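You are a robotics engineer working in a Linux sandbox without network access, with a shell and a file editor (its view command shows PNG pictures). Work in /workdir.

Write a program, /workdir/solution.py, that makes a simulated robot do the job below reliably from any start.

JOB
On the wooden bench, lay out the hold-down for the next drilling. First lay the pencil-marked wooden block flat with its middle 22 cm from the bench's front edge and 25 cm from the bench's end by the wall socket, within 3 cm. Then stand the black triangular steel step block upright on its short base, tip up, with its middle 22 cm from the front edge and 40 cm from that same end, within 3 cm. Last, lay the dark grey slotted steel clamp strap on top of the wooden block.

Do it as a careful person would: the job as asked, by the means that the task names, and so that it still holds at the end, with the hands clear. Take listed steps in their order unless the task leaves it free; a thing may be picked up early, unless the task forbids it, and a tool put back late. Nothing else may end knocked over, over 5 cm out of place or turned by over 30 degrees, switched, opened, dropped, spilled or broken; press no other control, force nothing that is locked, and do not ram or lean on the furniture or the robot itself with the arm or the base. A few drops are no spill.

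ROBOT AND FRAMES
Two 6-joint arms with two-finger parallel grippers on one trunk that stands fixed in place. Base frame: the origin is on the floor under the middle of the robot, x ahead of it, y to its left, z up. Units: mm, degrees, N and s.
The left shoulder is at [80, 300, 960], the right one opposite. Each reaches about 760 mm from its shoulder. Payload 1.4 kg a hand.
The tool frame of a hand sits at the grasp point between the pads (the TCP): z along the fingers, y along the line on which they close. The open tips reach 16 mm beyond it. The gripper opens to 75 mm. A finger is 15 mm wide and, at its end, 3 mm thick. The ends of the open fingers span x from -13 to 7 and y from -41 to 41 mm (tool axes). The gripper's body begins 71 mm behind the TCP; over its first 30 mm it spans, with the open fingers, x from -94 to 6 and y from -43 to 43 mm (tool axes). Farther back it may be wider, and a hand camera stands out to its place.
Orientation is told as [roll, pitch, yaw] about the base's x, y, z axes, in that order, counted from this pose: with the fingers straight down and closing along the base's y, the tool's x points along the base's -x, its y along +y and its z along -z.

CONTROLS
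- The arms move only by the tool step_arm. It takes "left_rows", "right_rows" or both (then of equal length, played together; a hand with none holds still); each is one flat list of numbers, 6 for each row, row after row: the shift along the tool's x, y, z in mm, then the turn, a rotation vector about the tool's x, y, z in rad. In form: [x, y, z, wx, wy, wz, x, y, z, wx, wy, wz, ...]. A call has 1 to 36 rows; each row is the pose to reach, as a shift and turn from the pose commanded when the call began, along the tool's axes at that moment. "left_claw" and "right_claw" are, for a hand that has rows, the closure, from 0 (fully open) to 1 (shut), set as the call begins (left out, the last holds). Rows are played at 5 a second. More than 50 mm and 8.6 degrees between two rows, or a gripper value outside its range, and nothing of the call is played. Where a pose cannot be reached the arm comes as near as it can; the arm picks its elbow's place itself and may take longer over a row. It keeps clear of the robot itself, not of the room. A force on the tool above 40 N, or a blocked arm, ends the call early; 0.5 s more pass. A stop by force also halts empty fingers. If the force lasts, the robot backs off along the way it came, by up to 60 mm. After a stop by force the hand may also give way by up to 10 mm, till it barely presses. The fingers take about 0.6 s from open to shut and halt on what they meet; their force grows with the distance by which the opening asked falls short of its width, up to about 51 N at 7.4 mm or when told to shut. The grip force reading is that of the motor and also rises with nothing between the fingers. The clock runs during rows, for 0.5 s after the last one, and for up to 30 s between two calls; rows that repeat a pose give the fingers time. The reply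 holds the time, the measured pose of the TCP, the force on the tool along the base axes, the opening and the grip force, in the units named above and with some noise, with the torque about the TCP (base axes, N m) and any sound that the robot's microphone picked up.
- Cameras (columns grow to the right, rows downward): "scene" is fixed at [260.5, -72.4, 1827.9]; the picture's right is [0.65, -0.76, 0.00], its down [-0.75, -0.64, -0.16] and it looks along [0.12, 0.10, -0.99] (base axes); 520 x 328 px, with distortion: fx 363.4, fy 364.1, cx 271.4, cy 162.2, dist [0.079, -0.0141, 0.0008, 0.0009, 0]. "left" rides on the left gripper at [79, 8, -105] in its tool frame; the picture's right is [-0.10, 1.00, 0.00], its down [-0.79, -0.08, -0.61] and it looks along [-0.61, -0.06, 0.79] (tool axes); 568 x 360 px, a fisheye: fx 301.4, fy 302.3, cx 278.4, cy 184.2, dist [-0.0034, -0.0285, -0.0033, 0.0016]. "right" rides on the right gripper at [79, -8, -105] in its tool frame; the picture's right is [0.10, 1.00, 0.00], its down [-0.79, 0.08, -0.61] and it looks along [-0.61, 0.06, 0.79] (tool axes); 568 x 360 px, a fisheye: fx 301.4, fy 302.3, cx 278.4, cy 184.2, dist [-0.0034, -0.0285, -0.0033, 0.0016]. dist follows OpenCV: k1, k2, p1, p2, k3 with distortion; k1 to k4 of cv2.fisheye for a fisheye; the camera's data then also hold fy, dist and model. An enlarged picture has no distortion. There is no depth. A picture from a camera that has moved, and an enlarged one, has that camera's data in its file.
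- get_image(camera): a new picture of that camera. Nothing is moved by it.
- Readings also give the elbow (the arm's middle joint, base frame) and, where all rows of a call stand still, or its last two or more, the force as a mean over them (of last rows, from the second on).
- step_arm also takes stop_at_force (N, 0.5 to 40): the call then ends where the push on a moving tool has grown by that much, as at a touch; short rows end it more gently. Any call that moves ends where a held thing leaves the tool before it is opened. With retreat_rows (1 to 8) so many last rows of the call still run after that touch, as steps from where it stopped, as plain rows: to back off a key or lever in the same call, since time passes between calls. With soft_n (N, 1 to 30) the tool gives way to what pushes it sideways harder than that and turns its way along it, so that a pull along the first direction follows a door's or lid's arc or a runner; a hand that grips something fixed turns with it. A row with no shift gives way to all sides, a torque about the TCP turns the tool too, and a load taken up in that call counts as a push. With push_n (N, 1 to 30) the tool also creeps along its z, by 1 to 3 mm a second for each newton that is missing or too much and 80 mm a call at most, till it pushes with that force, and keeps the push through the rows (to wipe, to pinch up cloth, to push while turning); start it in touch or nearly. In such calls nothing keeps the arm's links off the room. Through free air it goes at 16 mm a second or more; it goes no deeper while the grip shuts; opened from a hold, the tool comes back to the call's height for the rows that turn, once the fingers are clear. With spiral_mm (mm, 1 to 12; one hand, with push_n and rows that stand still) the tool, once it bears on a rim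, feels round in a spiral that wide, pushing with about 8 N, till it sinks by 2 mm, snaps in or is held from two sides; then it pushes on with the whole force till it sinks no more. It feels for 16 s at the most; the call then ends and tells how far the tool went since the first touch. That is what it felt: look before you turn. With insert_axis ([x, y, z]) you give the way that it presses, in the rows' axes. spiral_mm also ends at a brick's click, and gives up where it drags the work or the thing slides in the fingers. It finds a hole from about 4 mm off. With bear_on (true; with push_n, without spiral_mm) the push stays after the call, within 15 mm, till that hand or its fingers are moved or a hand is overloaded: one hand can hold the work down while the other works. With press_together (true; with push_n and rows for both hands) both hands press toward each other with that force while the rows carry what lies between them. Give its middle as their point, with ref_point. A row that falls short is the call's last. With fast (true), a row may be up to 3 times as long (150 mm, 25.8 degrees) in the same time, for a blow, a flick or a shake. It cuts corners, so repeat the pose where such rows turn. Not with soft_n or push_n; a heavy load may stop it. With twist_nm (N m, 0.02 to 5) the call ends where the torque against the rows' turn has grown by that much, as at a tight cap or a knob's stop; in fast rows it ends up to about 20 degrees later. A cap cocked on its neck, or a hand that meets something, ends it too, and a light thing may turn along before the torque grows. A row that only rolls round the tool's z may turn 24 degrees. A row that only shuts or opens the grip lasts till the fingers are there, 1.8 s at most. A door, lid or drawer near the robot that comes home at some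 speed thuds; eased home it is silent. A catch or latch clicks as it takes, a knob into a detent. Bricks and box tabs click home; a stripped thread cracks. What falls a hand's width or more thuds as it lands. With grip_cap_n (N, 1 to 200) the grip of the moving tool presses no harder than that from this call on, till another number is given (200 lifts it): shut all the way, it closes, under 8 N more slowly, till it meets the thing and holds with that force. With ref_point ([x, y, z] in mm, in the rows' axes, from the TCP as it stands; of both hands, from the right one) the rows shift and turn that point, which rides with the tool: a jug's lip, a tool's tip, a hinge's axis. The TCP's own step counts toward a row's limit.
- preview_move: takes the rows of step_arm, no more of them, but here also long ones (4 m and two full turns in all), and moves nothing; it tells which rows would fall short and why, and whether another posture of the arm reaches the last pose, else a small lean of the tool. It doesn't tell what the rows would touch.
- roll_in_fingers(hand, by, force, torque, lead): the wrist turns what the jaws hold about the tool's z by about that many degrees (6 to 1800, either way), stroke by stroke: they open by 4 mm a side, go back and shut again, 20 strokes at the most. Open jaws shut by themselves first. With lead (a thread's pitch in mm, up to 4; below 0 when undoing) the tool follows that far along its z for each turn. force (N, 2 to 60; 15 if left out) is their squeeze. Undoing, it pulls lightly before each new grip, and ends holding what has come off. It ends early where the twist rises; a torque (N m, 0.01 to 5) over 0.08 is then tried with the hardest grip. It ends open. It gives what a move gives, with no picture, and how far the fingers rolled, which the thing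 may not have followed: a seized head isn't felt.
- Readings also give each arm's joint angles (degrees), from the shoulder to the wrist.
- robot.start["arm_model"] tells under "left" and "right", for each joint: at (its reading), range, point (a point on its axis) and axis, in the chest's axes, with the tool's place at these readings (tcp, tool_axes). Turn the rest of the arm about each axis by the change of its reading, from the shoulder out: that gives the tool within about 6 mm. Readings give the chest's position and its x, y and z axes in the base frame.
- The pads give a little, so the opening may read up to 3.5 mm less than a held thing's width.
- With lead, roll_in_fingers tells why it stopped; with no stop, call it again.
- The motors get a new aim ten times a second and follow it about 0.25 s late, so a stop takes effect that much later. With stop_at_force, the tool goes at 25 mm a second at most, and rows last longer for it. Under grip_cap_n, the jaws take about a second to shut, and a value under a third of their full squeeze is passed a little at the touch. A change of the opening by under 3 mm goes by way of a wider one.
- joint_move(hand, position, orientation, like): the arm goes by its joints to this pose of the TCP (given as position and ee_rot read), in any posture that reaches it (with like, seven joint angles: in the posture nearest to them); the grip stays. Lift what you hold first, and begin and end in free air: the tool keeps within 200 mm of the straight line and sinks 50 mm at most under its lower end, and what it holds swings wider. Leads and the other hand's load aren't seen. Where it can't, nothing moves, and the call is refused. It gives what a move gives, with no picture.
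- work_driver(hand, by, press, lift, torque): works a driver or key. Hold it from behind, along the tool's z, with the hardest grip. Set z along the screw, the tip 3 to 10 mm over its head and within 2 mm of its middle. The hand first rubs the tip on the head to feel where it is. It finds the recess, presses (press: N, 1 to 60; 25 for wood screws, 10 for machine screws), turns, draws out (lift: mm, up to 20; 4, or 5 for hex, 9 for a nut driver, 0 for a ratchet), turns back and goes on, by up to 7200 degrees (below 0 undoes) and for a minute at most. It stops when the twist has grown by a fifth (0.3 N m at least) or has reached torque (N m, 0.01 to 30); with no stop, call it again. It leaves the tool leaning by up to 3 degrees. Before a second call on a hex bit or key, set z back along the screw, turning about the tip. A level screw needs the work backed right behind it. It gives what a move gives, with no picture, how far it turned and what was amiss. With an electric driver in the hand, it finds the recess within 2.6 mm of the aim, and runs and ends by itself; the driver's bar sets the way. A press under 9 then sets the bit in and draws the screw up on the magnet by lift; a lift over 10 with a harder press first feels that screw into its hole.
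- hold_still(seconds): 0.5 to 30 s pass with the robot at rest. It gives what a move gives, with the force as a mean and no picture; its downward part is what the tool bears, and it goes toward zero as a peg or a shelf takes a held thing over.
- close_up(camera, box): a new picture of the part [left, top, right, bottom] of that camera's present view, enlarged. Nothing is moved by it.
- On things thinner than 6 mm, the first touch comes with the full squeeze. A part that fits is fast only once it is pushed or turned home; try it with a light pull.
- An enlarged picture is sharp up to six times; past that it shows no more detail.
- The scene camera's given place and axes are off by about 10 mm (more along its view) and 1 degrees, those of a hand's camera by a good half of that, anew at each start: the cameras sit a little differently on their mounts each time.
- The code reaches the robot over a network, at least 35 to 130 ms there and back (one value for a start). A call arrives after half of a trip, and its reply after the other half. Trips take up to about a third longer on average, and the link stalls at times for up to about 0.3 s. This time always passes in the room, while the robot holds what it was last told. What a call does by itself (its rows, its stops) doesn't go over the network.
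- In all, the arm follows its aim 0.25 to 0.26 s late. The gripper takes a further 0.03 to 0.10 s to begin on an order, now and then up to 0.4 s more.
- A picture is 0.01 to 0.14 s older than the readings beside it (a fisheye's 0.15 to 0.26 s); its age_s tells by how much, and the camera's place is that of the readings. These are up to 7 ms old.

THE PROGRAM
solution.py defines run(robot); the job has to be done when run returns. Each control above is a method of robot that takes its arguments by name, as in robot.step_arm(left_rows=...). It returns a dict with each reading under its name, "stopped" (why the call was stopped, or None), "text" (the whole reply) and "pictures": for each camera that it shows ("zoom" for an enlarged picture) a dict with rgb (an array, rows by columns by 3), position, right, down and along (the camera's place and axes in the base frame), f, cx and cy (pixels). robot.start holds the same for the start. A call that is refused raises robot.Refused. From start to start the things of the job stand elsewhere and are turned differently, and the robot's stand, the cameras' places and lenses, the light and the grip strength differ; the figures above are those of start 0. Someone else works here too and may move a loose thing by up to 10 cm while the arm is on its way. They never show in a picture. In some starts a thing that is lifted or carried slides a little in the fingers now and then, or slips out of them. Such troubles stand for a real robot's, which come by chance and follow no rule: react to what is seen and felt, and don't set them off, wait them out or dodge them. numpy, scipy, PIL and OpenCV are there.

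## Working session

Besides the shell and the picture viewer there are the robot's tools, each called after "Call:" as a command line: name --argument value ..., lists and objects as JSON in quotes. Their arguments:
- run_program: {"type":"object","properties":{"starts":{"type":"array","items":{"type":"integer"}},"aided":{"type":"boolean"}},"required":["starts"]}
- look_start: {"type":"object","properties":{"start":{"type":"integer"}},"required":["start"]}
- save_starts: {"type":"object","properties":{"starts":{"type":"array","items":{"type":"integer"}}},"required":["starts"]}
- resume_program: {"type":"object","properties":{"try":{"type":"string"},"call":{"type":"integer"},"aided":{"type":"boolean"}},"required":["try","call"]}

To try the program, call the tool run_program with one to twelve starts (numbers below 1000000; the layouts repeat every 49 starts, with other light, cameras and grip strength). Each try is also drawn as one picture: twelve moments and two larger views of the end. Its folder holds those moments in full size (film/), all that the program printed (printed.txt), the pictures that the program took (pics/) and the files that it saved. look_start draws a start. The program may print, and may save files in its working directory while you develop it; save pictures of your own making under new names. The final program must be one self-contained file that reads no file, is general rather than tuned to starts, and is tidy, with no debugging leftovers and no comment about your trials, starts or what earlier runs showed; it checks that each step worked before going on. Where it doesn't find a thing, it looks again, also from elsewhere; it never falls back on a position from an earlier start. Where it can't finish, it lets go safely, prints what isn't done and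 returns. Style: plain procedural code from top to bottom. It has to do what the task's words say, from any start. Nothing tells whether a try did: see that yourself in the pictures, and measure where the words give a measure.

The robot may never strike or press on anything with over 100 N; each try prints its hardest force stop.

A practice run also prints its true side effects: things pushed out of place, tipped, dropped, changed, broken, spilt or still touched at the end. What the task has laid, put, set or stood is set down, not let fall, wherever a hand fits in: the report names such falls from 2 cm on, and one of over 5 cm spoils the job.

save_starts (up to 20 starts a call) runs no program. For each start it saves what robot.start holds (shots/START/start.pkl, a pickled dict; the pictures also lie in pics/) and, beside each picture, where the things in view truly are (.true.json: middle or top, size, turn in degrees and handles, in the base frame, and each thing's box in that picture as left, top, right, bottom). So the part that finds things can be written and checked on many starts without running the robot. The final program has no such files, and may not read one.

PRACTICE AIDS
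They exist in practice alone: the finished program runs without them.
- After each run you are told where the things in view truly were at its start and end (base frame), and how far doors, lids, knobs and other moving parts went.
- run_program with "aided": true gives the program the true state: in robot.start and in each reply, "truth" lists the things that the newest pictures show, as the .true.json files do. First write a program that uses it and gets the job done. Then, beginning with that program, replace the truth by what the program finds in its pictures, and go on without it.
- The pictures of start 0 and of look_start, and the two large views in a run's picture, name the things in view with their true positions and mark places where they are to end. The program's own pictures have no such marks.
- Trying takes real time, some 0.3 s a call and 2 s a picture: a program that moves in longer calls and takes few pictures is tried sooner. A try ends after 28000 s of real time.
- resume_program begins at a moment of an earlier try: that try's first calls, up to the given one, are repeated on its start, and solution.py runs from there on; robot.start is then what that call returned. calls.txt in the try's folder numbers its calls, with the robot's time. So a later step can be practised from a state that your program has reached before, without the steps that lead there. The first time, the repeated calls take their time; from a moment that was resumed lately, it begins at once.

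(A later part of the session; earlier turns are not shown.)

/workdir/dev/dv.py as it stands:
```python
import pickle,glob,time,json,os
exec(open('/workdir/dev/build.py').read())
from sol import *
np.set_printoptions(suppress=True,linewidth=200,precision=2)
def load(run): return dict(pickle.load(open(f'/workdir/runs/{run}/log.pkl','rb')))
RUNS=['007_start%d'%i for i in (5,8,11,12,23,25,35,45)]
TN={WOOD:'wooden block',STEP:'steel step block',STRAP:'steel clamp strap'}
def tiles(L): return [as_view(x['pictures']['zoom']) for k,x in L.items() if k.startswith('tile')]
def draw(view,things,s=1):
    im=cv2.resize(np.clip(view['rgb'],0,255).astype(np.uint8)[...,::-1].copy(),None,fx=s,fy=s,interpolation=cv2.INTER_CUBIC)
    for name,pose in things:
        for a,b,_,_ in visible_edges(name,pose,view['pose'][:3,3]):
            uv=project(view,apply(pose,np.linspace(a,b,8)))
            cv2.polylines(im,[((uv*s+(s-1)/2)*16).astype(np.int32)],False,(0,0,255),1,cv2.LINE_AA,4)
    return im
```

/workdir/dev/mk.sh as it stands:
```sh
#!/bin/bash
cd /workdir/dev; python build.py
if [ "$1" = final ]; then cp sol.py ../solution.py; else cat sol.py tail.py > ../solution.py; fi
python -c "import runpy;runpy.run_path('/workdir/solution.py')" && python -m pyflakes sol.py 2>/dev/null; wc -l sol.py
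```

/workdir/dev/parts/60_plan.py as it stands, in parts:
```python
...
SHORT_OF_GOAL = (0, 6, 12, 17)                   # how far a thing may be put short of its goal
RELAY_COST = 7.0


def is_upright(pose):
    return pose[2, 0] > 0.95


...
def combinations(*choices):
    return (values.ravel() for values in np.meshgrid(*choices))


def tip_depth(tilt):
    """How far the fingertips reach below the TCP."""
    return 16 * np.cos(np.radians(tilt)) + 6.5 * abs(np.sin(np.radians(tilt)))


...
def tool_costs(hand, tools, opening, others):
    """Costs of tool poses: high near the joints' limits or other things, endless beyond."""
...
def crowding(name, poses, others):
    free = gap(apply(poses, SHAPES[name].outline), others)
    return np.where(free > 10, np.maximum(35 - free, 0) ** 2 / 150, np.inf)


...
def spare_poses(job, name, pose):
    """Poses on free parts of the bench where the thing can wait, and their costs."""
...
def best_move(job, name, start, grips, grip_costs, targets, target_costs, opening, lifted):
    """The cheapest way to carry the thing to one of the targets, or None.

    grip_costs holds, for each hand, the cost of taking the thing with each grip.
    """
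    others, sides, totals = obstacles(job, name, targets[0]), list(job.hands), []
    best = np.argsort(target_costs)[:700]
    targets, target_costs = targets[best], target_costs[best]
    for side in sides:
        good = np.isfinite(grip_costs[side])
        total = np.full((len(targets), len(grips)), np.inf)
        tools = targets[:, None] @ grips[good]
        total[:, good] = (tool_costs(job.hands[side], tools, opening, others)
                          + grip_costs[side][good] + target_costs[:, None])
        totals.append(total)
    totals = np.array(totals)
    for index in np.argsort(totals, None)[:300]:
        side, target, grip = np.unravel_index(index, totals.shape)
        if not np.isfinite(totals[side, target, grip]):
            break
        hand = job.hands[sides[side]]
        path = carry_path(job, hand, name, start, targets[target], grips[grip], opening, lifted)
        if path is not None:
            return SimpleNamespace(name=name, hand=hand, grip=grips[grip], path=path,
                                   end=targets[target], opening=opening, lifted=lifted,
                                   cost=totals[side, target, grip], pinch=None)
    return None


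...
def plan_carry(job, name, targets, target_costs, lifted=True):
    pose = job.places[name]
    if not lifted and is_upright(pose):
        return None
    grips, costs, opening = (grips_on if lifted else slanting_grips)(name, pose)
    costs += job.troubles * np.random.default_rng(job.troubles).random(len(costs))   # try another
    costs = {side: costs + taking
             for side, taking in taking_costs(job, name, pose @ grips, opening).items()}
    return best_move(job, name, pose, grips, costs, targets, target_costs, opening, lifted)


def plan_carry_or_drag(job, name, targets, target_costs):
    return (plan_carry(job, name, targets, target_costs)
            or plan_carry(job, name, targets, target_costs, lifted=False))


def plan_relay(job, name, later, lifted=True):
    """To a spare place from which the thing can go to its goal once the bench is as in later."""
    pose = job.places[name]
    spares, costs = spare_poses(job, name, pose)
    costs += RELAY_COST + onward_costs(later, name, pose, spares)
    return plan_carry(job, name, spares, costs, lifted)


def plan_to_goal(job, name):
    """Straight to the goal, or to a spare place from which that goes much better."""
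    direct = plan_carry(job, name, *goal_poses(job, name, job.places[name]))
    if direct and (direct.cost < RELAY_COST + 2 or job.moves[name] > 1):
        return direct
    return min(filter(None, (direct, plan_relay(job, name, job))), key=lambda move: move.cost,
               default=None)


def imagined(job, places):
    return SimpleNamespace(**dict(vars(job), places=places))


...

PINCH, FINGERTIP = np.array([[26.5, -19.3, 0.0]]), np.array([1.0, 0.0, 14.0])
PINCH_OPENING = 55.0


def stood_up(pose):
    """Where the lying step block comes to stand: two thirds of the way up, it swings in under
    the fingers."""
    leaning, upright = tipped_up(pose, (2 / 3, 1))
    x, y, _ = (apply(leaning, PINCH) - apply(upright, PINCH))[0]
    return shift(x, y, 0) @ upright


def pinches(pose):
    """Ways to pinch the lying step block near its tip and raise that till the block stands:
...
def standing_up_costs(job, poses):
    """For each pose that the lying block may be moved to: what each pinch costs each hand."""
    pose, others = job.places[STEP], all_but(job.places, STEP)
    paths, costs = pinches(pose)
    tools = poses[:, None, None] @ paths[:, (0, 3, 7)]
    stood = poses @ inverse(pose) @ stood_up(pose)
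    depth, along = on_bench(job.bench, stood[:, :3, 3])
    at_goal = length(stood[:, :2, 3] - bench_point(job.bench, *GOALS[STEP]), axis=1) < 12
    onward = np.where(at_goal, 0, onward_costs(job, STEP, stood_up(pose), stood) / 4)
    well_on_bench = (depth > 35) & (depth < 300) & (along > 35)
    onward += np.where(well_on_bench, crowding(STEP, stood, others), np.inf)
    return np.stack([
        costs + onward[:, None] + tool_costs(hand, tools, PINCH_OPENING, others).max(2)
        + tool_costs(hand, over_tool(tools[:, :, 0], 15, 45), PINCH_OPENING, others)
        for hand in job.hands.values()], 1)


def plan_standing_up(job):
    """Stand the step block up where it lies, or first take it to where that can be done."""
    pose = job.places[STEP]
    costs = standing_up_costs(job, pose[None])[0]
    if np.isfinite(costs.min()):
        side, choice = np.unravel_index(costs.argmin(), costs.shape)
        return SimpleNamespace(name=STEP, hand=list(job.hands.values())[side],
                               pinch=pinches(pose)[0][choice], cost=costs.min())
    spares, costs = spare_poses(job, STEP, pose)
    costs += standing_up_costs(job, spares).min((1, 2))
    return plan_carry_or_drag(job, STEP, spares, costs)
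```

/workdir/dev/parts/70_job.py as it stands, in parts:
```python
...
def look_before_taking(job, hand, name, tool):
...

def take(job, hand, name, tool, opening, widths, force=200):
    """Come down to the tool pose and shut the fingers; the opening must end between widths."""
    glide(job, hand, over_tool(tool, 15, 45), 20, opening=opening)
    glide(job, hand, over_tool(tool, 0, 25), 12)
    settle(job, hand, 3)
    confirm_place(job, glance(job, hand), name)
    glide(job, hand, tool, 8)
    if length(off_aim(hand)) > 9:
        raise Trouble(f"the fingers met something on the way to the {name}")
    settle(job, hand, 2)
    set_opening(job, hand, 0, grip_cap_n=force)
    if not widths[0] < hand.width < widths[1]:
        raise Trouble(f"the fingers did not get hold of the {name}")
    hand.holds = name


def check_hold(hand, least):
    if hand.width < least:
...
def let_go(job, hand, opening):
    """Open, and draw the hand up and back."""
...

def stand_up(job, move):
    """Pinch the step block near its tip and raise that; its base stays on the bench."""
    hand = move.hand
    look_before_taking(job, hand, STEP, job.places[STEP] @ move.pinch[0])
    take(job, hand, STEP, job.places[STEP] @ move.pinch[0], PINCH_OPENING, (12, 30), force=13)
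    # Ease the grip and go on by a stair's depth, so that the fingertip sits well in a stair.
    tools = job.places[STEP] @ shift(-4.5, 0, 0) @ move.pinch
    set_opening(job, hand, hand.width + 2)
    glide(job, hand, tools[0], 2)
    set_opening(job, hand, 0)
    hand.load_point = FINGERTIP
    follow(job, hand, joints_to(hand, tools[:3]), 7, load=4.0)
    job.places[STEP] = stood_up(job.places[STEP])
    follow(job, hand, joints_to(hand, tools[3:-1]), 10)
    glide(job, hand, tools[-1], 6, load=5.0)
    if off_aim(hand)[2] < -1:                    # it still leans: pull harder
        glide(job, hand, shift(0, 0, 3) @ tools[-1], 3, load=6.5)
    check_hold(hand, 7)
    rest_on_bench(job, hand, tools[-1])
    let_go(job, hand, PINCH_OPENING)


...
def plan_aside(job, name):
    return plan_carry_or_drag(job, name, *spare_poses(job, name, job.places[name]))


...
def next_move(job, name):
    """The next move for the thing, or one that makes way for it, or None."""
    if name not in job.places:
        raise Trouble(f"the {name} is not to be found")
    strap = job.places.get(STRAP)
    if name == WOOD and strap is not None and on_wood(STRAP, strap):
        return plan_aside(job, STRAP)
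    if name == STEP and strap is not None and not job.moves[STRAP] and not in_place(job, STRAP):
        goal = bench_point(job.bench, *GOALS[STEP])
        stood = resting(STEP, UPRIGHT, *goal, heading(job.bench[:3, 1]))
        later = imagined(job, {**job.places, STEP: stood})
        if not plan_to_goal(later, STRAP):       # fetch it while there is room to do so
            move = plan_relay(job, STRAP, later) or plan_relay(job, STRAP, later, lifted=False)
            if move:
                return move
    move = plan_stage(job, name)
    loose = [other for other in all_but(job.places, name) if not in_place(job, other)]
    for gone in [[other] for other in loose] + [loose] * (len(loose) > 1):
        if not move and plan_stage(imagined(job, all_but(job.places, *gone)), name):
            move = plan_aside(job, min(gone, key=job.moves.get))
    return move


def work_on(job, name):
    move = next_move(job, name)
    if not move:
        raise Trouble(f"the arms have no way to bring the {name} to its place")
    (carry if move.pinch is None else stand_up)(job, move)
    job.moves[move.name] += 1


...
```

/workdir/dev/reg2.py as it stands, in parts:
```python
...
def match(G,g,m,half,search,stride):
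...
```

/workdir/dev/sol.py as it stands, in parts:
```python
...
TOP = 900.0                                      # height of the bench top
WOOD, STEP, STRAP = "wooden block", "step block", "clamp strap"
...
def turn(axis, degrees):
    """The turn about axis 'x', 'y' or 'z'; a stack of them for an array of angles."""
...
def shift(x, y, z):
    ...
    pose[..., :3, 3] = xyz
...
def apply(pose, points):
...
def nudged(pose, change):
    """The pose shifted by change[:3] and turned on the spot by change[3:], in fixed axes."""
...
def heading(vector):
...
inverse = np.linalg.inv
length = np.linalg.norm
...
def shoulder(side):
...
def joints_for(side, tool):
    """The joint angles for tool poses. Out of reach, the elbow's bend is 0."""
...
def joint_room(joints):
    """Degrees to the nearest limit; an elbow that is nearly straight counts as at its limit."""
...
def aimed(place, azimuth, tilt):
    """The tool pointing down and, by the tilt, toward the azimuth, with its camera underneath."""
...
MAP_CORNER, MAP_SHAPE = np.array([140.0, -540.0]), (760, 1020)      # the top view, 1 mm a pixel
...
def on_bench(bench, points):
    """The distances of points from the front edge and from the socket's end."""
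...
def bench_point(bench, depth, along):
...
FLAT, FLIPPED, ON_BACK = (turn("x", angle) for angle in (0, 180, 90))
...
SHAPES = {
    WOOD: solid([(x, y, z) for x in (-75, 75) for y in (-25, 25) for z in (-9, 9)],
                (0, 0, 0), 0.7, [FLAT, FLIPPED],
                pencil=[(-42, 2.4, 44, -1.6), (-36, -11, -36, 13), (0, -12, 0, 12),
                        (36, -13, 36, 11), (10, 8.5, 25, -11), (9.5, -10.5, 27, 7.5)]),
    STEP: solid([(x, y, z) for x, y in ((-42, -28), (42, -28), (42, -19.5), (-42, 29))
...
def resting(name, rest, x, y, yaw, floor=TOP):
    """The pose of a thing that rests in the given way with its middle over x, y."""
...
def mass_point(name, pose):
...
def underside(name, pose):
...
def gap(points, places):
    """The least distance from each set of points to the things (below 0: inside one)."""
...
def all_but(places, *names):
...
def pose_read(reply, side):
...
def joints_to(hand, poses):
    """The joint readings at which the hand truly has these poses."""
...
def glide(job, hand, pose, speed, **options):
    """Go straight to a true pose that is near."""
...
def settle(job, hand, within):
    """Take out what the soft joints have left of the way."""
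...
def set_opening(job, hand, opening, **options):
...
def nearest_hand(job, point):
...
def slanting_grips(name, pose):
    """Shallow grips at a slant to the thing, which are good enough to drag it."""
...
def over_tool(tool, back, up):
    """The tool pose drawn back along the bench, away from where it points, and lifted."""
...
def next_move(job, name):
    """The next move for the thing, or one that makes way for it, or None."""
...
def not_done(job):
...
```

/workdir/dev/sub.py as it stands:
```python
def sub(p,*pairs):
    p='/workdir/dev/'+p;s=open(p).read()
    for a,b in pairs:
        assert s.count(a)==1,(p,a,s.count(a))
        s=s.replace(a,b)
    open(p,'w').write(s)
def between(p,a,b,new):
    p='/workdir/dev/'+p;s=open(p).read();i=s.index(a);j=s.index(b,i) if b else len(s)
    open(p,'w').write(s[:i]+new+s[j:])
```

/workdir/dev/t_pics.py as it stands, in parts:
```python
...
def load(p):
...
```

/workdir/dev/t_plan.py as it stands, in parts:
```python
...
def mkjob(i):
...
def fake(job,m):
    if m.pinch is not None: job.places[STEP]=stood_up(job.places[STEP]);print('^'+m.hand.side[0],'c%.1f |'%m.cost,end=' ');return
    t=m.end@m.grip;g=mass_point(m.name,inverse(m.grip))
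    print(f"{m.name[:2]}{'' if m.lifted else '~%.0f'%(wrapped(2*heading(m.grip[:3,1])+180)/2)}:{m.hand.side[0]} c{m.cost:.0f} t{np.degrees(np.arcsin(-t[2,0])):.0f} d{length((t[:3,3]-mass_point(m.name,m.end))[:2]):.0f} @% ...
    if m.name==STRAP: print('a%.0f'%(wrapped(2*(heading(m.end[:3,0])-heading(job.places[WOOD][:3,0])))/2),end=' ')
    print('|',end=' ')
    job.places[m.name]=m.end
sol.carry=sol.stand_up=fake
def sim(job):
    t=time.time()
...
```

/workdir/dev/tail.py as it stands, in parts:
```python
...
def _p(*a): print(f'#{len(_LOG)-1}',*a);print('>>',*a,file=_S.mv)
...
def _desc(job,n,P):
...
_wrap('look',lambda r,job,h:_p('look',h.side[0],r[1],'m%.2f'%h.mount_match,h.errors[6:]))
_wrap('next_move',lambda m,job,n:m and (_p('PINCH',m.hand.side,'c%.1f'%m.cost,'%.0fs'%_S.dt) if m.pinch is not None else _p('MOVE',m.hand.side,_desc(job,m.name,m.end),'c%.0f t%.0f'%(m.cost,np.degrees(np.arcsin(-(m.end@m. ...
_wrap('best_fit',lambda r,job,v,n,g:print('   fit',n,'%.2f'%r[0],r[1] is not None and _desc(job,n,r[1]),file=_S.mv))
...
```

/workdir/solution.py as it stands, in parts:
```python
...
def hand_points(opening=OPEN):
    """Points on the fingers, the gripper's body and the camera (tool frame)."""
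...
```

```bash
cd /workdir/dev; cat > t_dist.py <<'E'
import pickle,glob,numpy as np
for d in sorted(glob.glob('../runs/02[1-46]*')):
    T=open(d+'/out.txt').read()
    if 'no longer' not in T: continue
    last={};o=[]
    for i,(n,k,r) in enumerate(pickle.load(open(d+'/log.pkl','rb'))):
        for t in r.get('truth') or []:
            if not any(w in t['name'] for w in ('wooden block','step block','strap')): continue
            p=np.array(t['centre']);l=last.get(t['name'])
            if l is not None and np.linalg.norm(p-l[0])>20 and all(np.linalg.norm(np.array(r[s+'_position'])-p)>45 and r[s+'_grip_width']>70 for s in ('left','right') if s+'_position' in r) and l[3]:
                o.append('%s %s dy%.0f t%s'%(t['name'][6:10],(p-l[0])[:2].astype(int),(t['yaw']-l[1]+180)%360-180,t['tilt']))
            last[t['name']]=(p,t['yaw'],t['tilt'],all(r.get(s+'_grip_width',75)>70 for s in ('left','right')))
    print(d[9:].replace('_start','/'),o,end='; ')
E
python t_dist.py; echo; cat > t_osc.py <<'E'
from t_pics import *
import pickle
# error at the end of calls against the elbow's bend
R=[]
for d in sorted(glob.glob('../runs/02[1-469]*')):
    L=pickle.load(open(d+'/log.pkl','rb'))
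    for l in open(d+'/mv.txt'):
        m=re.match(r'\s+#(\d+) \d+s ([lr]) n(\d+) \[.*?\] off \[(.*?)\] dq .* w ([\d.]+) L([\d.]+)',l)
        if not m or int(m[3])>=36: continue
        s={'l':'left','r':'right'}[m[2]];r=L[int(m[1])][2];P=pose_read(r,s);q=joints_for(s,P)
        if P[2,3]<965 and float(m[6])==0 and (float(m[5])<50 or 0): continue
        if P[2,3]>1000 or P[0,3]<300: continue
        R.append((q[2],abs(q[4]),np.degrees(np.arccos(-P[2,2])),length(np.array(m[4].split(),float)),length(r[s+'_wrist_force'])))
R=np.array(R)
for k,nm,E in ((0,'elbow',(0,18,22,26,30,35,45,60,180)),(1,'yaw',(0,20,35,45,55,90)),(2,'tilt',(0,30,42,48,53,58,90))):
    for a,b in zip(E,E[1:]):
        m=(R[:,k]>=a)&(R[:,k]<b)
        if m.any(): print(nm,a,m.sum(),np.percentile(R[m,3],(50,90,99)),np.percentile(R[m,4],(50,99)))
E
python t_osc.py
```

```text
21/15 [' blo [70 42] dy0 t0']; 21/19 []; 21/42 []; 22/10 [' blo [-8 53] dy1 t0']; 22/13 [' blo [14 48] dy-3 t0']; 22/14 []; 22/16 []; 22/25 []; 22/27 [' blo [  3 -69] dy0 t0']; 22/30 [' blo [-18 -98] dy-11 t0']; 22/4 [' blo [ 11 -48] dy5 t0']; 22/9 []; 23/20 []; 23/22 []; 23/24 [' blo [61 76] dy-1 t0']; 23/32 []; 24/22 [' blo [-48 -55] dy-1 t0']; 24/44 [' blo [-36  31] dy-1 t0']; 24/46 [' blo [18 60] dy-4 t0']; 26/146 []; 
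elbow 0 24 [ 9.78 19.23 27.81] [ 6.52 17.87]
elbow 18 26 [ 4.1   8.33 11.55] [ 9.61 20.16]
elbow 22 63 [ 3.71  7.53 18.84] [ 7.76 19.89]
elbow 26 129 [ 3.73  9.05 14.21] [ 7.43 18.83]
elbow 30 248 [ 3.83  8.28 15.81] [ 6.95 16.84]
elbow 35 585 [ 3.98 10.   22.49] [ 5.7  15.32]
elbow 45 423 [ 2.93  7.32 16.34] [ 4.   14.14]
elbow 60 1048 [ 2.43  7.3  12.64] [3.13 9.57]
yaw 0 1144 [ 3.07  8.1  16.11] [ 4.32 16.85]
yaw 20 788 [ 3.11  8.33 14.37] [ 3.96 16.04]
yaw 35 406 [ 2.85  7.63 13.31] [ 4.23 13.75]
yaw 45 153 [ 4.64  9.07 11.89] [ 5.41 15.64]
yaw 55 55 [ 3.55 18.8  27.83] [ 6.84 16.23]
tilt 0 269 [ 2.42  6.07 14.63] [ 3.99 11.98]
tilt 30 816 [ 3.13  7.4  14.28] [ 4.12 15.33]
tilt 42 895 [ 2.67  7.69 14.52] [ 3.93 16.78]
tilt 48 168 [ 3.73  9.65 20.07] [ 5.11 17.11]
tilt 53 94 [ 3.65  8.33 18.42] [ 5.61 16.56]
tilt 58 304 [ 4.99 10.77 19.39] [ 5.34 17.54]
```

```bash
cd /workdir/runs; grep -H "MOVE.*step.* r[0134]\|drag" 0*/out.txt | cut -c1-110; grep -h PINCH 02*/out.txt | awk '{print $4}' | sort | uniq -c | tr '\n' ' '; echo; grep -h "MOVE.*step.* r2" 02*/out.txt | awk '{print $9}' | sort | uniq -c | tr '\n' ' '
```

```text
013_start0/out.txt:#108 MOVE left step 80,360 z0 y152 r0 c5 t45  h20 1s
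013_start0/out.txt:#171 MOVE right step 80,360 z0 y157 r0 c1 t40  h20 1s
013_start0/out.txt:#231 MOVE right step 120,400 z0 y164 r0 c0 t40  h20 1s
013_start0/out.txt:#284 MOVE right step 200,440 z0 y-118 r0 c1 t40  h20 1s
013_start0/out.txt:#341 MOVE right step 200,440 z0 y-111 r0 c1 t45  h20 1s
021_start15/out.txt:#81 MOVE right strp 80,480 z0 y134 r0 c10 t44 drag h0 3s
021_start19/out.txt:#52 MOVE right strp 200,560 z0 y125 r0 c9 t44 drag h0 4s
021_start27/out.txt:#50 MOVE right strp 80,480 z0 y-42 r0 c17 t48 drag h0 2s
021_start42/out.txt:#51 MOVE right strp 80,480 z0 y-69 r0 c14 t48 drag h0 2s
022_start27/out.txt:#67 MOVE right strp 80,480 z0 y-42 r0 c17 t48 drag h0 2s
022_start30/out.txt:#78 MOVE right strp 80,480 z0 y-59 r0 c13 t44 drag h0 3s
022_start9/out.txt:#107 MOVE right step 120,360 z0 y-8 r3 c3 t20  h20 8s
     39 c0.0      13 c0.1       1 c0.2       1 c0.5 
     31 c0       9 c1       8 c2       1 c3       4 c5       1 c7       1 c9 
```

```bash
cd /workdir/dev; cat > /tmp/e.py <<'E'
import sys; sys.path.insert(0,'/workdir/dev')
from sub import sub,between
sub('parts/60_plan.py',
("""    if not lifted and is_upright(pose):
        return None
""",""),
("stood_up(pose), stood) / 4)","stood_up(pose), stood) / 2)"))
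between('parts/60_plan.py','def plan_standing_up(job):',None,'''def plan_standing_up(job):
    """Stand the step block up where it lies, or first take it to where that goes much better."""
    pose, here = job.places[STEP], None
    costs = standing_up_costs(job, pose[None])[0]
    if np.isfinite(costs.min()):
        side, choice = np.unravel_index(costs.argmin(), costs.shape)
        here = SimpleNamespace(name=STEP, hand=list(job.hands.values())[side],
                               pinch=pinches(pose)[0][choice], cost=costs.min())
        if here.cost < 2 or job.moves[STEP] > 1:
            return here
    spares, costs = spare_poses(job, STEP, pose)
    costs += 1 + standing_up_costs(job, spares).min((1, 2))
    return cheapest(here, plan_carry_or_drag(job, STEP, spares, costs))


''')
sub('parts/60_plan.py',
("""    return min(filter(None, (direct, plan_relay(job, name, job))), key=lambda move: move.cost,
               default=None)
""","""    return cheapest(direct, plan_relay(job, name, job))
"""),
("def plan_carry_or_drag(","""def cheapest(*moves):
    return min(filter(None, moves), key=lambda move: move.cost, default=None)


def plan_carry_or_drag("""))
E
tail -c 200 parts/60_plan.py | cat -A | tail -4; python /tmp/e.py; cat build.py; cat > t_mc.py <<'E'
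from t_plan import *
import io,contextlib
def ok(job,n,P):
    de,al=on_bench(job.bench,P[:3,3])
    return de>35 and al>35 and de<330 and gap(apply(P,SHAPES[n].outline),all_but(job.places,n))>4
def case(seed):
    rng=np.random.default_rng(seed);job=mkjob(seed%49)
    for h in job.hands.values(): h.errors=np.r_[rng.normal(0,1,6)*(4,4,2,.3,.3,.3),rng.normal(0,1,6)*(.4,.4,.4,1.5,.7,2)+(0,0.3,0.3,2.5,0,0)]
    when=rng.integers(4);print(seed,'x%.0f y%.0f:'%tuple(job.bench[:2,3]),end=' ')
    for k in range(14):
        if not not_done(job): return True
        m=next_move(job,not_done(job)[0])
        if not m:
            job.troubles+=1
            print('FAIL',not_done(job)[0],' '.join('%s %.0f,%.0f y%.0f'%(n[:2],*on_bench(job.bench,P[:3,3]),heading(P[:3,2 if is_upright(P) else 0])) for n,P in job.places.items()),end=' ');return False
        n=m.name
        if k==when:
            for _ in range(99):
                P=nudged(job.places[n],np.r_[rng.uniform(45,100)*turn('z',rng.uniform(0,360))[:2,0],0,0,0,rng.normal(0,5)])
                if ok(job,n,P): job.places[n]=P;print('moved',n[:2],'%.0f,%.0f |'%on_bench(job.bench,P[:3,3]),end=' ');break
            continue
        if m.pinch is None and m.lifted and rng.random()<0.2:
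            for _ in range(20):
                P=m.path[rng.integers(len(m.path))];P=shift(0,0,TOP-underside(n,P))@P
                if n==STEP and is_upright(P) and rng.random()<0.5:
                    P=resting(n,SHAPES[n].rests[rng.choice([0,1,0,1,3])],*(P[:2,3]+rng.normal(0,25,2)),rng.uniform(0,360))
                P=nudged(P,np.r_[rng.normal(0,5,2),0,0,0,rng.normal(0,10)])
                if ok(job,n,P): job.places[n]=P;print('slip',n[:2],'%.0f,%.0f'%on_bench(job.bench,P[:3,3]),'u' if is_upright(P) else '','|',end=' ');break
            continue
        fake(job,m);job.moves[n]+=1
        job.places[n]=nudged(job.places[n],np.r_[rng.normal(0,3,2),0,0,0,rng.normal(0,3)])
    print('FAIL loop',end=' ');return False
if __name__=='__main__':
  for s in (range(int(sys.argv[1]),int(sys.argv[2])) if len(sys.argv)==3 else map(int,sys.argv[1:])): case(s);print(flush=True)
E
python build.py; export OMP_NUM_THREADS=1 OPENBLAS_NUM_THREADS=1; (timeout 550 python t_mc.py 0 150 > /tmp/m1 2>&1 & sleep 2; timeout 548 python t_mc.py 150 300 > /tmp/m2 2>&1; wait); cat /tmp/m1 /tmp/m2 | wc -l; grep -h FAIL /tmp/m1 /tmp/m2 | cut -c1-330
```

```text
    costs += standing_up_costs(job, spares).min((1, 2))$
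    return plan_carry_or_drag(job, STEP, spares, costs)$
$
$
import glob,sys
src=''.join(open(f).read() for f in sorted(glob.glob('/workdir/dev/parts/*.py')))
open('/workdir/dev/sol.py','w').write(src.rstrip()+'\n')
171
27 x370 y300: moved wo 201,48 | wo:l c0 t40 d5 @220,250 | ^l c0.1 | st:r c0 t40 d2 @220,400 | FAIL clamp strap wo 220,248 y-1 st 221,400 y-86 cl 277,561 y-87 
174 x370 y300: wo:l c0 t40 d12 @220,250 | moved st 104,348 | ^l c0.9 | st:l c1 t55 d2 @220,400 | FAIL clamp strap wo 219,250 y8 st 222,405 y53 cl 277,561 y-87 
223 x370 y300: wo:l c0 t40 d12 @220,250 | moved cl 303,498 | ^l c0.1 | slip st 136,369 u | slip st 223,395 u | FAIL clamp strap wo 219,245 y12 st 223,395 y-86 cl 303,498 y-91 
```

```bash
cd /workdir/dev; grep -h "^76 \|^125 " /tmp/m1 | cut -c1-250; cat > t_far.py <<'E'
from t_plan import *
job=mkjob(27);P=job.places[STRAP];print(P[:3,3],heading(P[:3,0]))
for e in (np.zeros(12),np.r_[0,0,0,0,0,0,0,.3,.3,2.5,0,0]):
  for s,h in job.hands.items():
    h.errors=e
    g,c,o=slanting_grips(STRAP,P);T=P@g;q=joints_to(h,T);r=joint_room(q);r2=joint_room(joints_to(h,over_tool(T,15,45)))
    i=np.argsort(-np.minimum(r,r2))[:3]
    for k in i: print(s,'room %.1f %.1f'%(r[k],r2[k]),q[k],'az %.0f tilt %.0f'%(heading(T[k,:3,2]),np.degrees(np.arccos(-T[k,2,2]))),g[k,:3,3],'c%.1f'%c[k])
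E
python t_far.py
```

```text
76 x370 y300: slip wo 138,116  | wo:l c0 t40 d12 @220,250 | cl~-40:r c17 t48 d7 @80,480 a-62 | moved st 53,414 | st~-20:r c5 t36 d46 @80,360 | ^l c0.1 | st:r c0 t40 d2 @220,400 | cl:l c1 t45 d5 @220,244 a-0 | 
[ 647. -261.  910.] -87.0
left room -5.6 -5.6 [-39.41  73.88   0.    83.28 -16.64  34.21] az -77 tilt 28 [-50.91  -1.04  15.18] c2.8
left room -5.6 -5.6 [-41.09  73.76   0.    78.36  -2.77   5.22] az -47 tilt 28 [-49.6   -3.86  15.18] c6.6
left room -5.6 -5.6 [-41.71  73.76   0.    78.32   2.21  -4.16] az -37 tilt 28 [-48.86  -4.6   15.18] c8.8
right room 6.8 2.4 [ -2.83  54.86  30.96  62.22  37.94 -44.59] az 53 tilt 48 [-10.4   -3.86  13.54] c4.9
right room 6.1 1.2 [ -3.91  55.7   29.29  63.78  38.51 -45.76] az 53 tilt 48 [-0.4  -3.86 13.54] c4.7
right room 5.3 -0.4 [ -4.99  56.69  27.33  65.5   39.06 -46.94] az 53 tilt 48 [ 9.6  -3.86 13.54] c4.9
left room -5.7 -5.7 [-40.53  73.31  -0.3   76.05  -3.03   5.72] az -47 tilt 28 [-59.6   -3.86  15.18] c8.0
left room -5.7 -5.7 [-39.53  74.84  -0.3   94.64 -31.15  75.32] az -117 tilt 32 [-10.2    3.    15.01] c2.2
left room -5.7 -5.7 [-39.74  74.62  -0.3   88.99 -29.26  63.7 ] az -107 tilt 32 [-10.64   2.05  15.01] c1.0
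right room 6.7 2.3 [ -2.83  54.56  30.66  59.72  37.94 -44.59] az 53 tilt 48 [-10.4   -3.86  13.54] c4.9
right room 6.0 1.1 [ -3.91  55.4   28.99  61.28  38.51 -45.76] az 53 tilt 48 [-0.4  -3.86 13.54] c4.7
right room 5.2 -0.5 [ -4.99  56.39  27.03  63.    39.06 -46.94] az 53 tilt 48 [ 9.6  -3.86 13.54] c4.9
```

```bash
cd /workdir/dev; cat > /tmp/e.py <<'E'
import sys; sys.path.insert(0,'/workdir/dev')
from sub import sub,between
sub('parts/60_plan.py',
("""            return SimpleNamespace(name=name, hand=hand, grip=grips[grip], path=path,
                                   end=targets[target], opening=opening, lifted=lifted,
                                   cost=totals[side, target, grip], pinch=None)
""","""            return SimpleNamespace(do=carry, name=name, hand=hand, grip=grips[grip], path=path,
                                   end=targets[target], opening=opening, lifted=lifted,
                                   cost=totals[side, target, grip])
"""),
("here = SimpleNamespace(name=STEP, hand","here = SimpleNamespace(do=stand_up, name=STEP, hand"),
("def imagined(job, places):",'''def plan_raking(job, name):
    """For a lying thing that is too far away for any grip: draw it toward the nearer shoulder."""
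    pose, others = job.places[name], all_but(job.places, name)
    hand, middle = nearest_hand(job, pose[:3, 3]), mass_point(name, pose)[:2]
    way = middle - shoulder(hand.side)[:2]
    if is_upright(pose) or length(way) < 500:
        return None
    beyond, tilt, slant = combinations(np.arange(10, 91, 5), (35, 40, 45), (-20, -10, 0, 10, 20))
    tools = (shift(*middle, TOP) @ turn("z", heading(way) + slant)
             @ aimed((beyond, 0, 7 + tip_depth(tilt)), 0, tilt))
    ends = over_tool(tools, RAKE_STROKE - 20, 0) @ inverse(tools) @ pose
    tips = apply(tools, FINGERTIP[None])[:, 0, :2] - MAP_CORNER
    costs = (beyond / 20 + abs(slant) / 10 + crowding(name, ends, others)
             + 20 * (map_coordinates(job.free_radius, tips.T, order=0) < 12)
             + tool_costs(hand, tools, RAKE_OPENING, job.places)
             + tool_costs(hand, over_tool(tools, 15, 45), RAKE_OPENING, others)
             + tool_costs(hand, over_tool(tools, RAKE_STROKE, 0), RAKE_OPENING, others))
    best = costs.argmin()
    if costs[best] > 20:
        return None
    return SimpleNamespace(do=rake, name=name, hand=hand, grip=inverse(pose) @ tools[best],
                           end=ends[best], cost=costs[best])


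def imagined(job, places):'''),
("""RELAY_COST = 7.0
""","""RELAY_COST = 7.0
RAKE_STROKE, RAKE_OPENING = 85.0, 20.0
PINCH, FINGERTIP = np.array([[26.5, -19.3, 0.0]]), np.array([1.0, 0.0, 14.0])
PINCH_OPENING = 55.0
"""),
("""PINCH, FINGERTIP = np.array([[26.5, -19.3, 0.0]]), np.array([1.0, 0.0, 14.0])
PINCH_OPENING = 55.0


def stood_up""","def stood_up"))
sub('parts/70_job.py',
('''def take(job, hand, name, tool, opening, widths, force=200):
    """Come down to the tool pose and shut the fingers; the opening must end between widths."""
''','''def come_down(job, hand, name, tool, opening):
'''),
('''    settle(job, hand, 2)
    set_opening(job, hand, 0, grip_cap_n=force)
''','''    settle(job, hand, 2)


def take(job, hand, name, tool, opening, widths, force=200):
    """Come down to the tool pose and shut the fingers; the opening must end between widths."""
    come_down(job, hand, name, tool, opening)
    set_opening(job, hand, 0, grip_cap_n=force)
'''),
('''def stand_up(job, move):''','''def rake(job, move):
    """Put the fingertips down beyond the thing and draw them back, just over the bench."""
    hand, name = move.hand, move.name
    look_before_taking(job, hand, name, job.places[name] @ move.grip)
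    tool = job.places[name] @ move.grip
    come_down(job, hand, name, tool, RAKE_OPENING)
    job.places[name] = move.end
    glide(job, hand, over_tool(tool, RAKE_STROKE, 0), 8)
    let_go(job, hand, RAKE_OPENING)


def stand_up(job, move):'''),
("    (carry if move.pinch is None else stand_up)(job, move)\n","    move.do(job, move)\n"),
("""            move = plan_aside(job, min(gone, key=job.moves.get))
    return move
""","""            move = plan_aside(job, min(gone, key=job.moves.get))
    return move or plan_raking(job, name)
"""))
sub('t_plan.py',("    if m.pinch is not None:","    if m.do is sol.rake: job.places[m.name]=m.end;print('RAKE c%.0f @%.0f,%.0f |'%(m.cost,*on_bench(job.bench,m.end[:3,3])),end=' ');return\n    if hasattr(m,'pinch'):"),("sol.carry=sol.stand_up=fake","sol.carry=sol.stand_up=fake\nsol.rake=lambda j,m:fake(j,m)"))
sub('t_mc.py',("m.pinch is None and m.lifted","getattr(m,'lifted',0)"))
sub('tail.py',("if m.pinch is not None else _p(","if hasattr(m,'pinch') else _p('RAKE',m.hand.side,_desc(job,m.name,m.end),'c%.0f'%m.cost) if m.do is rake else _p("))
E
python /tmp/e.py; python build.py; export OMP_NUM_THREADS=1 OPENBLAS_NUM_THREADS=1; python t_mc.py 27 174 223 | cut -c1-300
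cat > t_mc2.py <<'E'
from t_plan import *
# the strap anywhere on the far right part of the bench, at any turn
def case(seed):
    rng=np.random.default_rng(seed+1000);job=mkjob(seed%49)
    for h in job.hands.values(): h.errors=np.r_[rng.normal(0,1,6)*(4,4,2,.3,.3,.3),rng.normal(0,1,6)*(.4,.4,.4,1.5,.7,2)+(0,0.3,0.3,2.5,0,0)]
    de,al,y=rng.uniform(200,345),rng.uniform(470,640),rng.uniform(0,180)
    job.places[STRAP]=resting(STRAP,FLAT,*bench_point(job.bench,de,al),y)
    print(seed,'x%.0f y%.0f %.0f,%.0f y%.0f:'%(*job.bench[:2,3],de,al,y),end=' ');sim(job)
for s in (range(int(sys.argv[1]),int(sys.argv[2])) if len(sys.argv)==3 else map(int,sys.argv[1:])): case(s)
E
(timeout 400 python t_mc2.py 0 30 > /tmp/m1 2>&1 & sleep 2; timeout 400 python t_mc2.py 30 60 > /tmp/m2 2>&1; wait); cat /tmp/m1 /tmp/m2 | wc -l; cat /tmp/m1 /tmp/m2 | grep -c RAKE; grep -h FAIL /tmp/m1 /tmp/m2 | sed 's/wo:[^|]*|//' | cut -c1-260
```

```text
27 x370 y300: moved wo 201,48 | wo:l c0 t40 d5 @220,250 | ^l c0.1 | st:r c0 t40 d2 @220,400 | RAKE c5 @212,566 | cl~30:r c11 t44 d6 @80,440 a-70 | cl:l c0 t40 d5 @220,248 a0 | 
174 x370 y300: wo:l c0 t40 d12 @220,250 | moved st 104,348 | ^l c0.9 | st:l c1 t55 d2 @220,400 | RAKE c5 @212,566 | cl~-20:r c11 t48 d5 @120,440 a-71 | cl:l c1 t45 d13 @219,250 a0 | 
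223 x370 y300: wo:l c0 t40 d12 @220,250 | moved cl 303,498 | ^l c0.1 | slip st 136,369 u | slip st 223,395 u | FAIL clamp strap wo 219,245 y12 st 223,395 y-86 cl 303,498 y-91 
60
0
1 x420 y350 329,535 y59:  ^l c0.3 | st:r c1 t55 d2 @220,400 | FAIL clamp strap [ 748.94 -184.61] r699 az50 [329. 535.] 5s
4 x370 y300 314,585 y80:  ^l c0.1 | st:r c0 t40 d2 @220,400 | FAIL clamp strap [ 684.14 -285.22] r624 az78 [314. 585.] 6s
11 x191 y120 255,580 y10:  ^r c0.3 | st:l c1 t55 d2 @220,400 | FAIL clamp strap [ 781.48 -109.88] r746 az-5 [255. 580.] 8s
12 x420 y350 317,521 y61:  ^l c0.3 | st:r c1 t55 d2 @220,400 | FAIL clamp strap [ 736.52 -171.46] r689 az51 [317. 521.] 4s
15 x370 y300 341,514 y116:  ^l c0.1 | st:r c0 t40 d2 @220,400 | FAIL clamp strap [ 710.54 -214.38] r656 az-71 [341. 514.] 6s
20 x420 y300 334,601 y135:  ^l c0.2 | st:r c1 t55 d2 @220,400 | FAIL clamp strap [ 753.84 -301.22] r694 az-45 [334. 601.] 5s
38 x370 y350 311,607 y87:  ^l c0.1 | st:r c0 t45 d2 @220,400 | FAIL clamp strap [ 680.59 -257.47] r622 az83 [311. 607.] 7s
41 x420 y350 322,572 y108:  ^l c0.3 | st:r c1 t55 d2 @220,400 | FAIL clamp strap [ 741.58 -222.26] r686 az-78 [322. 572.] 5s
```

```bash
cd /workdir/dev; cat > /tmp/e.py <<'E'
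import sys; sys.path.insert(0,'/workdir/dev')
from sub import sub,between
between('parts/60_plan.py','def plan_raking(job, name):','def imagined(job, places):','''def plan_drawing_near(job, name):
    """For a lying thing that is too far for any grip: draw it nearer by a point on its top."""
    pose, others = job.places[name], all_but(job.places, name)
    hand, middle = nearest_hand(job, pose[:3, 3]), mass_point(name, pose)
    way = middle[:2] - shoulder(hand.side)[:2]
    if abs(pose[2, 2]) < 0.9 or length(way) < 500:
        return None
    along, tilt, slant = combinations((0,) if name == STEP else (-50, -25, 0, 25, 50),
                                      (35, 40, 45, 50, 55), (-20, -10, 0, 10, 20))
    x, y, _ = (middle + along[:, None] * pose[:3, 0]).T
    top = apply(pose, SHAPES[name].corners)[:, 2].max()
    tools = aimed((x, y, top + 6), heading(way) + slant, tilt) @ shift(*-FINGERTIP_CORNER)
    ends = over_tool(tools, DRAW_STROKE, 0)
    lowest = apply(tools, hand_points(DRAW_OPENING))[..., 2].min(-1)
    costs = (abs(slant) / 10 + (tilt - 35) / 10 + (50 - abs(along)) / 25
             + np.where(lowest > TOP + 18, 0, np.inf)
             + crowding(name, ends @ inverse(tools) @ pose, others)
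             + sum(tool_costs(hand, poses, DRAW_OPENING, others)
                   for poses in (tools, ends, over_tool(tools, 15, 45))))
    best = costs.argmin()
    if not np.isfinite(costs[best]):
        return None
    grip = inverse(pose) @ tools[best]
    return SimpleNamespace(do=draw_near, name=name, hand=hand, grip=grip,
                           end=ends[best] @ inverse(grip), cost=costs[best])


''')
sub('parts/60_plan.py',("RAKE_STROKE, RAKE_OPENING = 85.0, 20.0\nPINCH, FINGERTIP = np.array([[26.5, -19.3, 0.0]]), np.array([1.0, 0.0, 14.0])\nPINCH_OPENING = 55.0\n",
"FINGERTIP, FINGERTIP_CORNER = np.array([1.0, 0.0, 14.0]), np.array([6.5, 0.0, 16.0])\nDRAW_STROKE, DRAW_OPENING = 80.0, 14.0\nPINCH, PINCH_OPENING = np.array([[26.5, -19.3, 0.0]]), 55.0\n"))
between('parts/70_job.py','def rake(job, move):','def stand_up(job, move):','''def draw_near(job, move):
    """Press the fingertips lightly on the thing's top and draw it along the bench."""
    hand, name = move.hand, move.name
    look_before_taking(job, hand, name, job.places[name] @ move.grip)
    come_down(job, hand, name, job.places[name] @ move.grip, DRAW_OPENING)
    tool = shift(0, 0, -6) @ job.places[name] @ move.grip
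    hand.load_point, job.places[name] = FINGERTIP_CORNER, move.end
    glide(job, hand, tool, 2, load=-7.0)
    glide(job, hand, over_tool(tool, DRAW_STROKE, 0), 8)
    glide(job, hand, over_tool(tool, DRAW_STROKE, 6), 2, load=0.0)
    let_go(job, hand, DRAW_OPENING)


''')
sub('parts/70_job.py',("plan_raking","plan_drawing_near"))
sub('t_plan.py',("sol.rake:","sol.draw_near:"),("sol.rake=","sol.draw_near="))
sub('tail.py',("m.do is rake","m.do is draw_near"))
E
python /tmp/e.py; python build.py; export OMP_NUM_THREADS=1 OPENBLAS_NUM_THREADS=1; (timeout 400 python t_mc2.py 1 4 11 12 15 > /tmp/m1 2>&1 & sleep 2; timeout 400 python t_mc2.py 20 38 41 > /tmp/m2 2>&1; python t_mc.py 27 174 223 >> /tmp/m2; wait); cat /tmp/m1 /tmp/m2 | sed 's/wo:[^|]*|//;s/\^.*@220,400 |//' | cut -c1-260
./mk.sh; cat >> ../solution.py <<'E'
_nm=next_move
def next_move(job,n):
    if not job.moves[STRAP]:
        m=plan_drawing_near(job,STRAP);_p('RAKE',m and (m.cost,m.grip[:3,3],np.degrees(np.arcsin(-(m.end@m.grip)[2,0]))));return m
    raise SystemError('end of test')
E
```

```text
1 x420 y350 329,535 y59:   FAIL clamp strap [ 748.94 -184.61] r699 az50 [329. 535.] 6s
4 x370 y300 314,585 y80:   RAKE c1 @234,586 | cl~-20:r c11 t48 d6 @120,440 a-46 | cl:l c1 t45 d5 @220,250 a0 | 12s
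11 x191 y120 255,580 y10:   FAIL clamp strap [ 781.48 -109.88] r746 az-5 [255. 580.] 11s
12 x420 y350 317,521 y61:   RAKE c4 @238,536 | cl~-20:r c11 t48 d6 @80,480 a-35 | cl:l c1 t45 d13 @220,250 a0 | 8s
15 x370 y300 341,514 y116:   RAKE c2 @261,524 | cl~30:r c11 t44 d6 @120,440 a-55 | cl:l c1 t45 d5 @220,250 a-0 | 11s
20 x420 y300 334,601 y135:   FAIL clamp strap [ 753.84 -301.22] r694 az-45 [334. 601.] 6s
38 x370 y350 311,607 y87:   RAKE c1 @231,612 | cl~-30:r c11 t44 d6 @80,480 a-39 | cl:l c0 t40 d5 @220,250 a0 | 11s
41 x420 y350 322,572 y108:   FAIL clamp strap [ 741.58 -222.26] r686 az-78 [322. 572.] 6s
27 x370 y300: moved wo 201,48 |   RAKE c1 @197,567 | cl~30:r c11 t44 d6 @80,440 a-25 | cl:l c0 t40 d5 @220,248 a0 | 
174 x370 y300:  moved st 104,348 |  RAKE c1 @197,567 | cl~-20:r c10 t44 d6 @80,480 a-71 | cl:l c1 t45 d5 @219,250 a0 | 
223 x370 y300:  moved cl 303,498 | ^l c0.1 | slip st 136,369 u | slip st 223,395 u | RAKE c1 @224,511 | cl~-20:r c10 t48 d6 @120,440 a-75 | cl:l c1 t45 d5 @219,245 a0 | 
1610 sol.py
```

Call:
run_program --starts '[27,3,30]' --aided true

```text
start 27: the program ran to its end; ended at 97 s after 51 calls; force stops 0; side effects: none; picture: runs/030_start27/film.png
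truly, at the start (base frame, mm): wooden block middle [473.0, 243.0, 909.0], turned 0.0 degrees; side bench top top [693.0, -450.0, 900.0], turned -90.0 degrees; steel step block middle [428.0, -37.0, 913.0], turned -176.0 degrees; steel clamp strap middle [647.0, -261.0, 910.0], turned -177.0 degrees; left side bench drawer middle [566.0, -121.0, 778.0], slid to 0.0 (shut 0.0, open 415.0); microfibre cloth middle [570.0, -508.0, 903.0], its own corners [[451.0, -642.0, 903.0], [694.0, -629.0, 904.0], [684.0, -383.0, 903.0], [440.0, -395.0, 904.0]], 100% lying open; spare cap screw middle [468.0, -690.0, 916.0], turned 0.0 degrees
truly, at the end (base frame, mm): wooden block middle [473.0, 243.0, 909.0], turned 0.0 degrees; side bench top top [693.0, -450.0, 900.0], turned -90.0 degrees; steel step block middle [428.0, -37.0, 913.0], turned -176.0 degrees; steel clamp strap middle [594.0, -267.0, 910.0], turned 148.0 degrees; spare cap screw middle [468.0, -690.0, 916.0], turned 0.0 degrees; microfibre cloth middle [570.0, -508.0, 903.0], its own corners [[451.0, -642.0, 903.0], [694.0, -629.0, 904.0], [684.0, -383.0, 903.0], [440.0, -395.0, 904.0]], 100% lying open
truly, parts that move: left side bench drawer slides from 0 (shut) to 415 (open) mm: 0 at the start, 0 to 0 on the way, 0 at the end; pack two catch turns from 0 (shut) to 9 (open) degrees: -0 at the start, -0 to -0 on the way, -0 at the end; g clamp screw turns from 5000 (shut) to 0 (open) degrees: -0 at the start, -0 to -0 on the way, -0 at the end; g clamp pad slides from -25 (shut) to 42 (open) mm: -0 at the start, -0 to -0 on the way, -0 at the end

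start 3: the program ran to its end; ended at 94 s after 54 calls; force stops 0; side effects: none; picture: runs/030_start3/film.png
truly, at the start (base frame, mm): wooden block middle [482.0, 156.0, 909.0], turned 0.0 degrees; side bench top top [693.0, -500.0, 900.0], turned -90.0 degrees; steel step block middle [428.0, -87.0, 913.0], turned -176.0 degrees; steel clamp strap middle [653.0, -328.0, 910.0], turned 134.0 degrees; left side bench drawer middle [566.0, -171.0, 778.0], slid to 0.0 (shut 0.0, open 415.0); microfibre cloth middle [570.0, -558.0, 903.0], its own corners [[451.0, -692.0, 903.0], [694.0, -679.0, 904.0], [684.0, -433.0, 903.0], [440.0, -445.0, 904.0]], 100% lying open
truly, at the end (base frame, mm): wooden block middle [482.0, 156.0, 909.0], turned 0.0 degrees; side bench top top [693.0, -500.0, 900.0], turned -90.0 degrees; steel step block middle [428.0, -87.0, 913.0], turned -176.0 degrees; steel clamp strap middle [633.0, -330.0, 910.0], turned 125.0 degrees; spare cap screw middle [468.0, -740.0, 916.0], turned 0.0 degrees
truly, parts that move: left side bench drawer slides from 0 (shut) to 415 (open) mm: 0 at the start, 0 to 0 on the way, 0 at the end; pack two catch turns from 0 (shut) to 9 (open) degrees: -0 at the start, -0 to -0 on the way, -0 at the end; g clamp screw turns from 5000 (shut) to 0 (open) degrees: -0 at the start, -0 to -0 on the way, -0 at the end; g clamp pad slides from -25 (shut) to 42 (open) mm: -0 at the start, -0 to -0 on the way, -0 at the end

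start 30: the program ran to its end; ended at 93 s after 54 calls; force stops 0; side effects: none; picture: runs/030_start30/film.png
truly, at the start (base frame, mm): wooden block middle [507.0, 227.0, 909.0], turned 0.0 degrees; side bench top top [693.0, -450.0, 900.0], turned -90.0 degrees; steel step block middle [428.0, -37.0, 913.0], turned -176.0 degrees; steel clamp strap middle [622.0, -223.0, 910.0], turned -178.0 degrees; microfibre cloth middle [570.0, -508.0, 903.0], its own corners [[451.0, -642.0, 903.0], [694.0, -629.0, 904.0], [684.0, -383.0, 903.0], [440.0, -395.0, 904.0]], 100% lying open; left side bench drawer middle [566.0, -121.0, 778.0], slid to 0.0 (shut 0.0, open 415.0); spare cap screw middle [468.0, -690.0, 916.0], turned 0.0 degrees
truly, at the end (base frame, mm): wooden block middle [507.0, 227.0, 909.0], turned 0.0 degrees; side bench top top [693.0, -450.0, 900.0], turned -90.0 degrees; steel step block middle [428.0, -37.0, 913.0], turned -176.0 degrees; steel clamp strap middle [615.0, -225.0, 910.0], turned 175.0 degrees; spare cap screw middle [468.0, -690.0, 916.0], turned 0.0 degrees; microfibre cloth middle [570.0, -508.0, 903.0], its own corners [[451.0, -642.0, 903.0], [694.0, -629.0, 904.0], [684.0, -383.0, 903.0], [440.0, -395.0, 904.0]], 100% lying open
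truly, parts that move: left side bench drawer slides from 0 (shut) to 415 (open) mm: 0 at the start, 0 to 0 on the way, 0 at the end; pack two catch turns from 0 (shut) to 9 (open) degrees: -0 at the start, -0 to -0 on the way, -0 at the end; g clamp screw turns from 5000 (shut) to 0 (open) degrees: -0 at the start, -0 to -0 on the way, -0 at the end; g clamp pad slides from -25 (shut) to 42 (open) mm: -0 at the start, -0 to -0 on the way, -0 at the end
```

```bash
cd /workdir/runs; for s in 27 3 30; do grep -h "RAKE" 030_start$s/out.txt | cut -c1-120; tail -8 030_start$s/mv.txt | head -6 | cut -c1-140; done
```

```text
#23 RAKE (np.float64(0.614240332022095), array([45.2, -5.3, 32.4]), np.float64(40.00000000000001))
   #42 88s r n5 [ 531.  -305.  1017.4] off [-0.2 -1.   4.2] dq [-0.2 -0.3 -0.5  0.4  0.1 -0.1] w 74.7 L0.0 F3 
   #44 95s r n24 [ 142.3 -476.1 1026.6] off [-1.9 -0.   2.5] dq [-1.  -0.3 -0.3  0.4  0.7 -0.7] w 74.7 L0.0 F2 
   JM  [141.0, -483.0, 1021.3] [ 141.3 -482.7 1020. ]
   fit clamp strap 0.09 strp 192,555 z0 y-90 r0
   fit clamp strap 0.96 strp 226,563 z0 y-122 r0
   fit wooden block 0.94 wood 105,54 z0 y0 r0
#26 RAKE (np.float64(0.40689889667615325), array([47.6, -2.8, 32.8]), np.float64(34.99999999999999))
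   #42 86s r n5 [ 486.  -355.8 1017.5] off [-1.1 -0.2  4.5] dq [-0.2 -0.5 -0.2  0.3  0.5 -0.1] w 74.9 L0.0 F4 
   #44 92s r n21 [ 121.8 -493.4 1025.1] off [-0.9 -2.3  1.5] dq [-1.2  0.5 -0.7  0.3  1.1 -1. ] w 74.9 L0.0 F3 
   JM  [141.6, -483.5, 1019.9] [ 141.3 -482.7 1020. ]
   fit clamp strap 0.05 strp 172,546 z0 y-128 r0
   fit clamp strap 0.96 strp 267,586 z0 y-144 r0
   fit wooden block 0.94 wood 116,95 z0 y-0 r0
#25 RAKE (np.float64(0.36416140968556454), array([45.6, -3.8, 32.8]), np.float64(34.99999999999999))
   #43 85s r n5 [ 513.4 -273.6 1019.1] off [-0.3 -0.2  5.5] dq [-0.1 -0.3 -0.7  0.6  0.1  0. ] w 74.6 L0.0 F3 
   #45 92s r n24 [ 147.5 -471.4 1020. ] off [-0.4  0.6  1.1] dq [-1.   0.1 -0.3  0.4  1.3 -0.7] w 74.6 L0.0 F1 
   JM  [141.5, -482.9, 1021.1] [ 141.3 -482.7 1020. ]
   fit clamp strap 0.03 strp 173,526 z0 y-86 r0
   fit clamp strap 0.97 strp 245,519 z0 y-96 r0
   fit wooden block 0.94 wood 140,70 z0 y-1 r0
```

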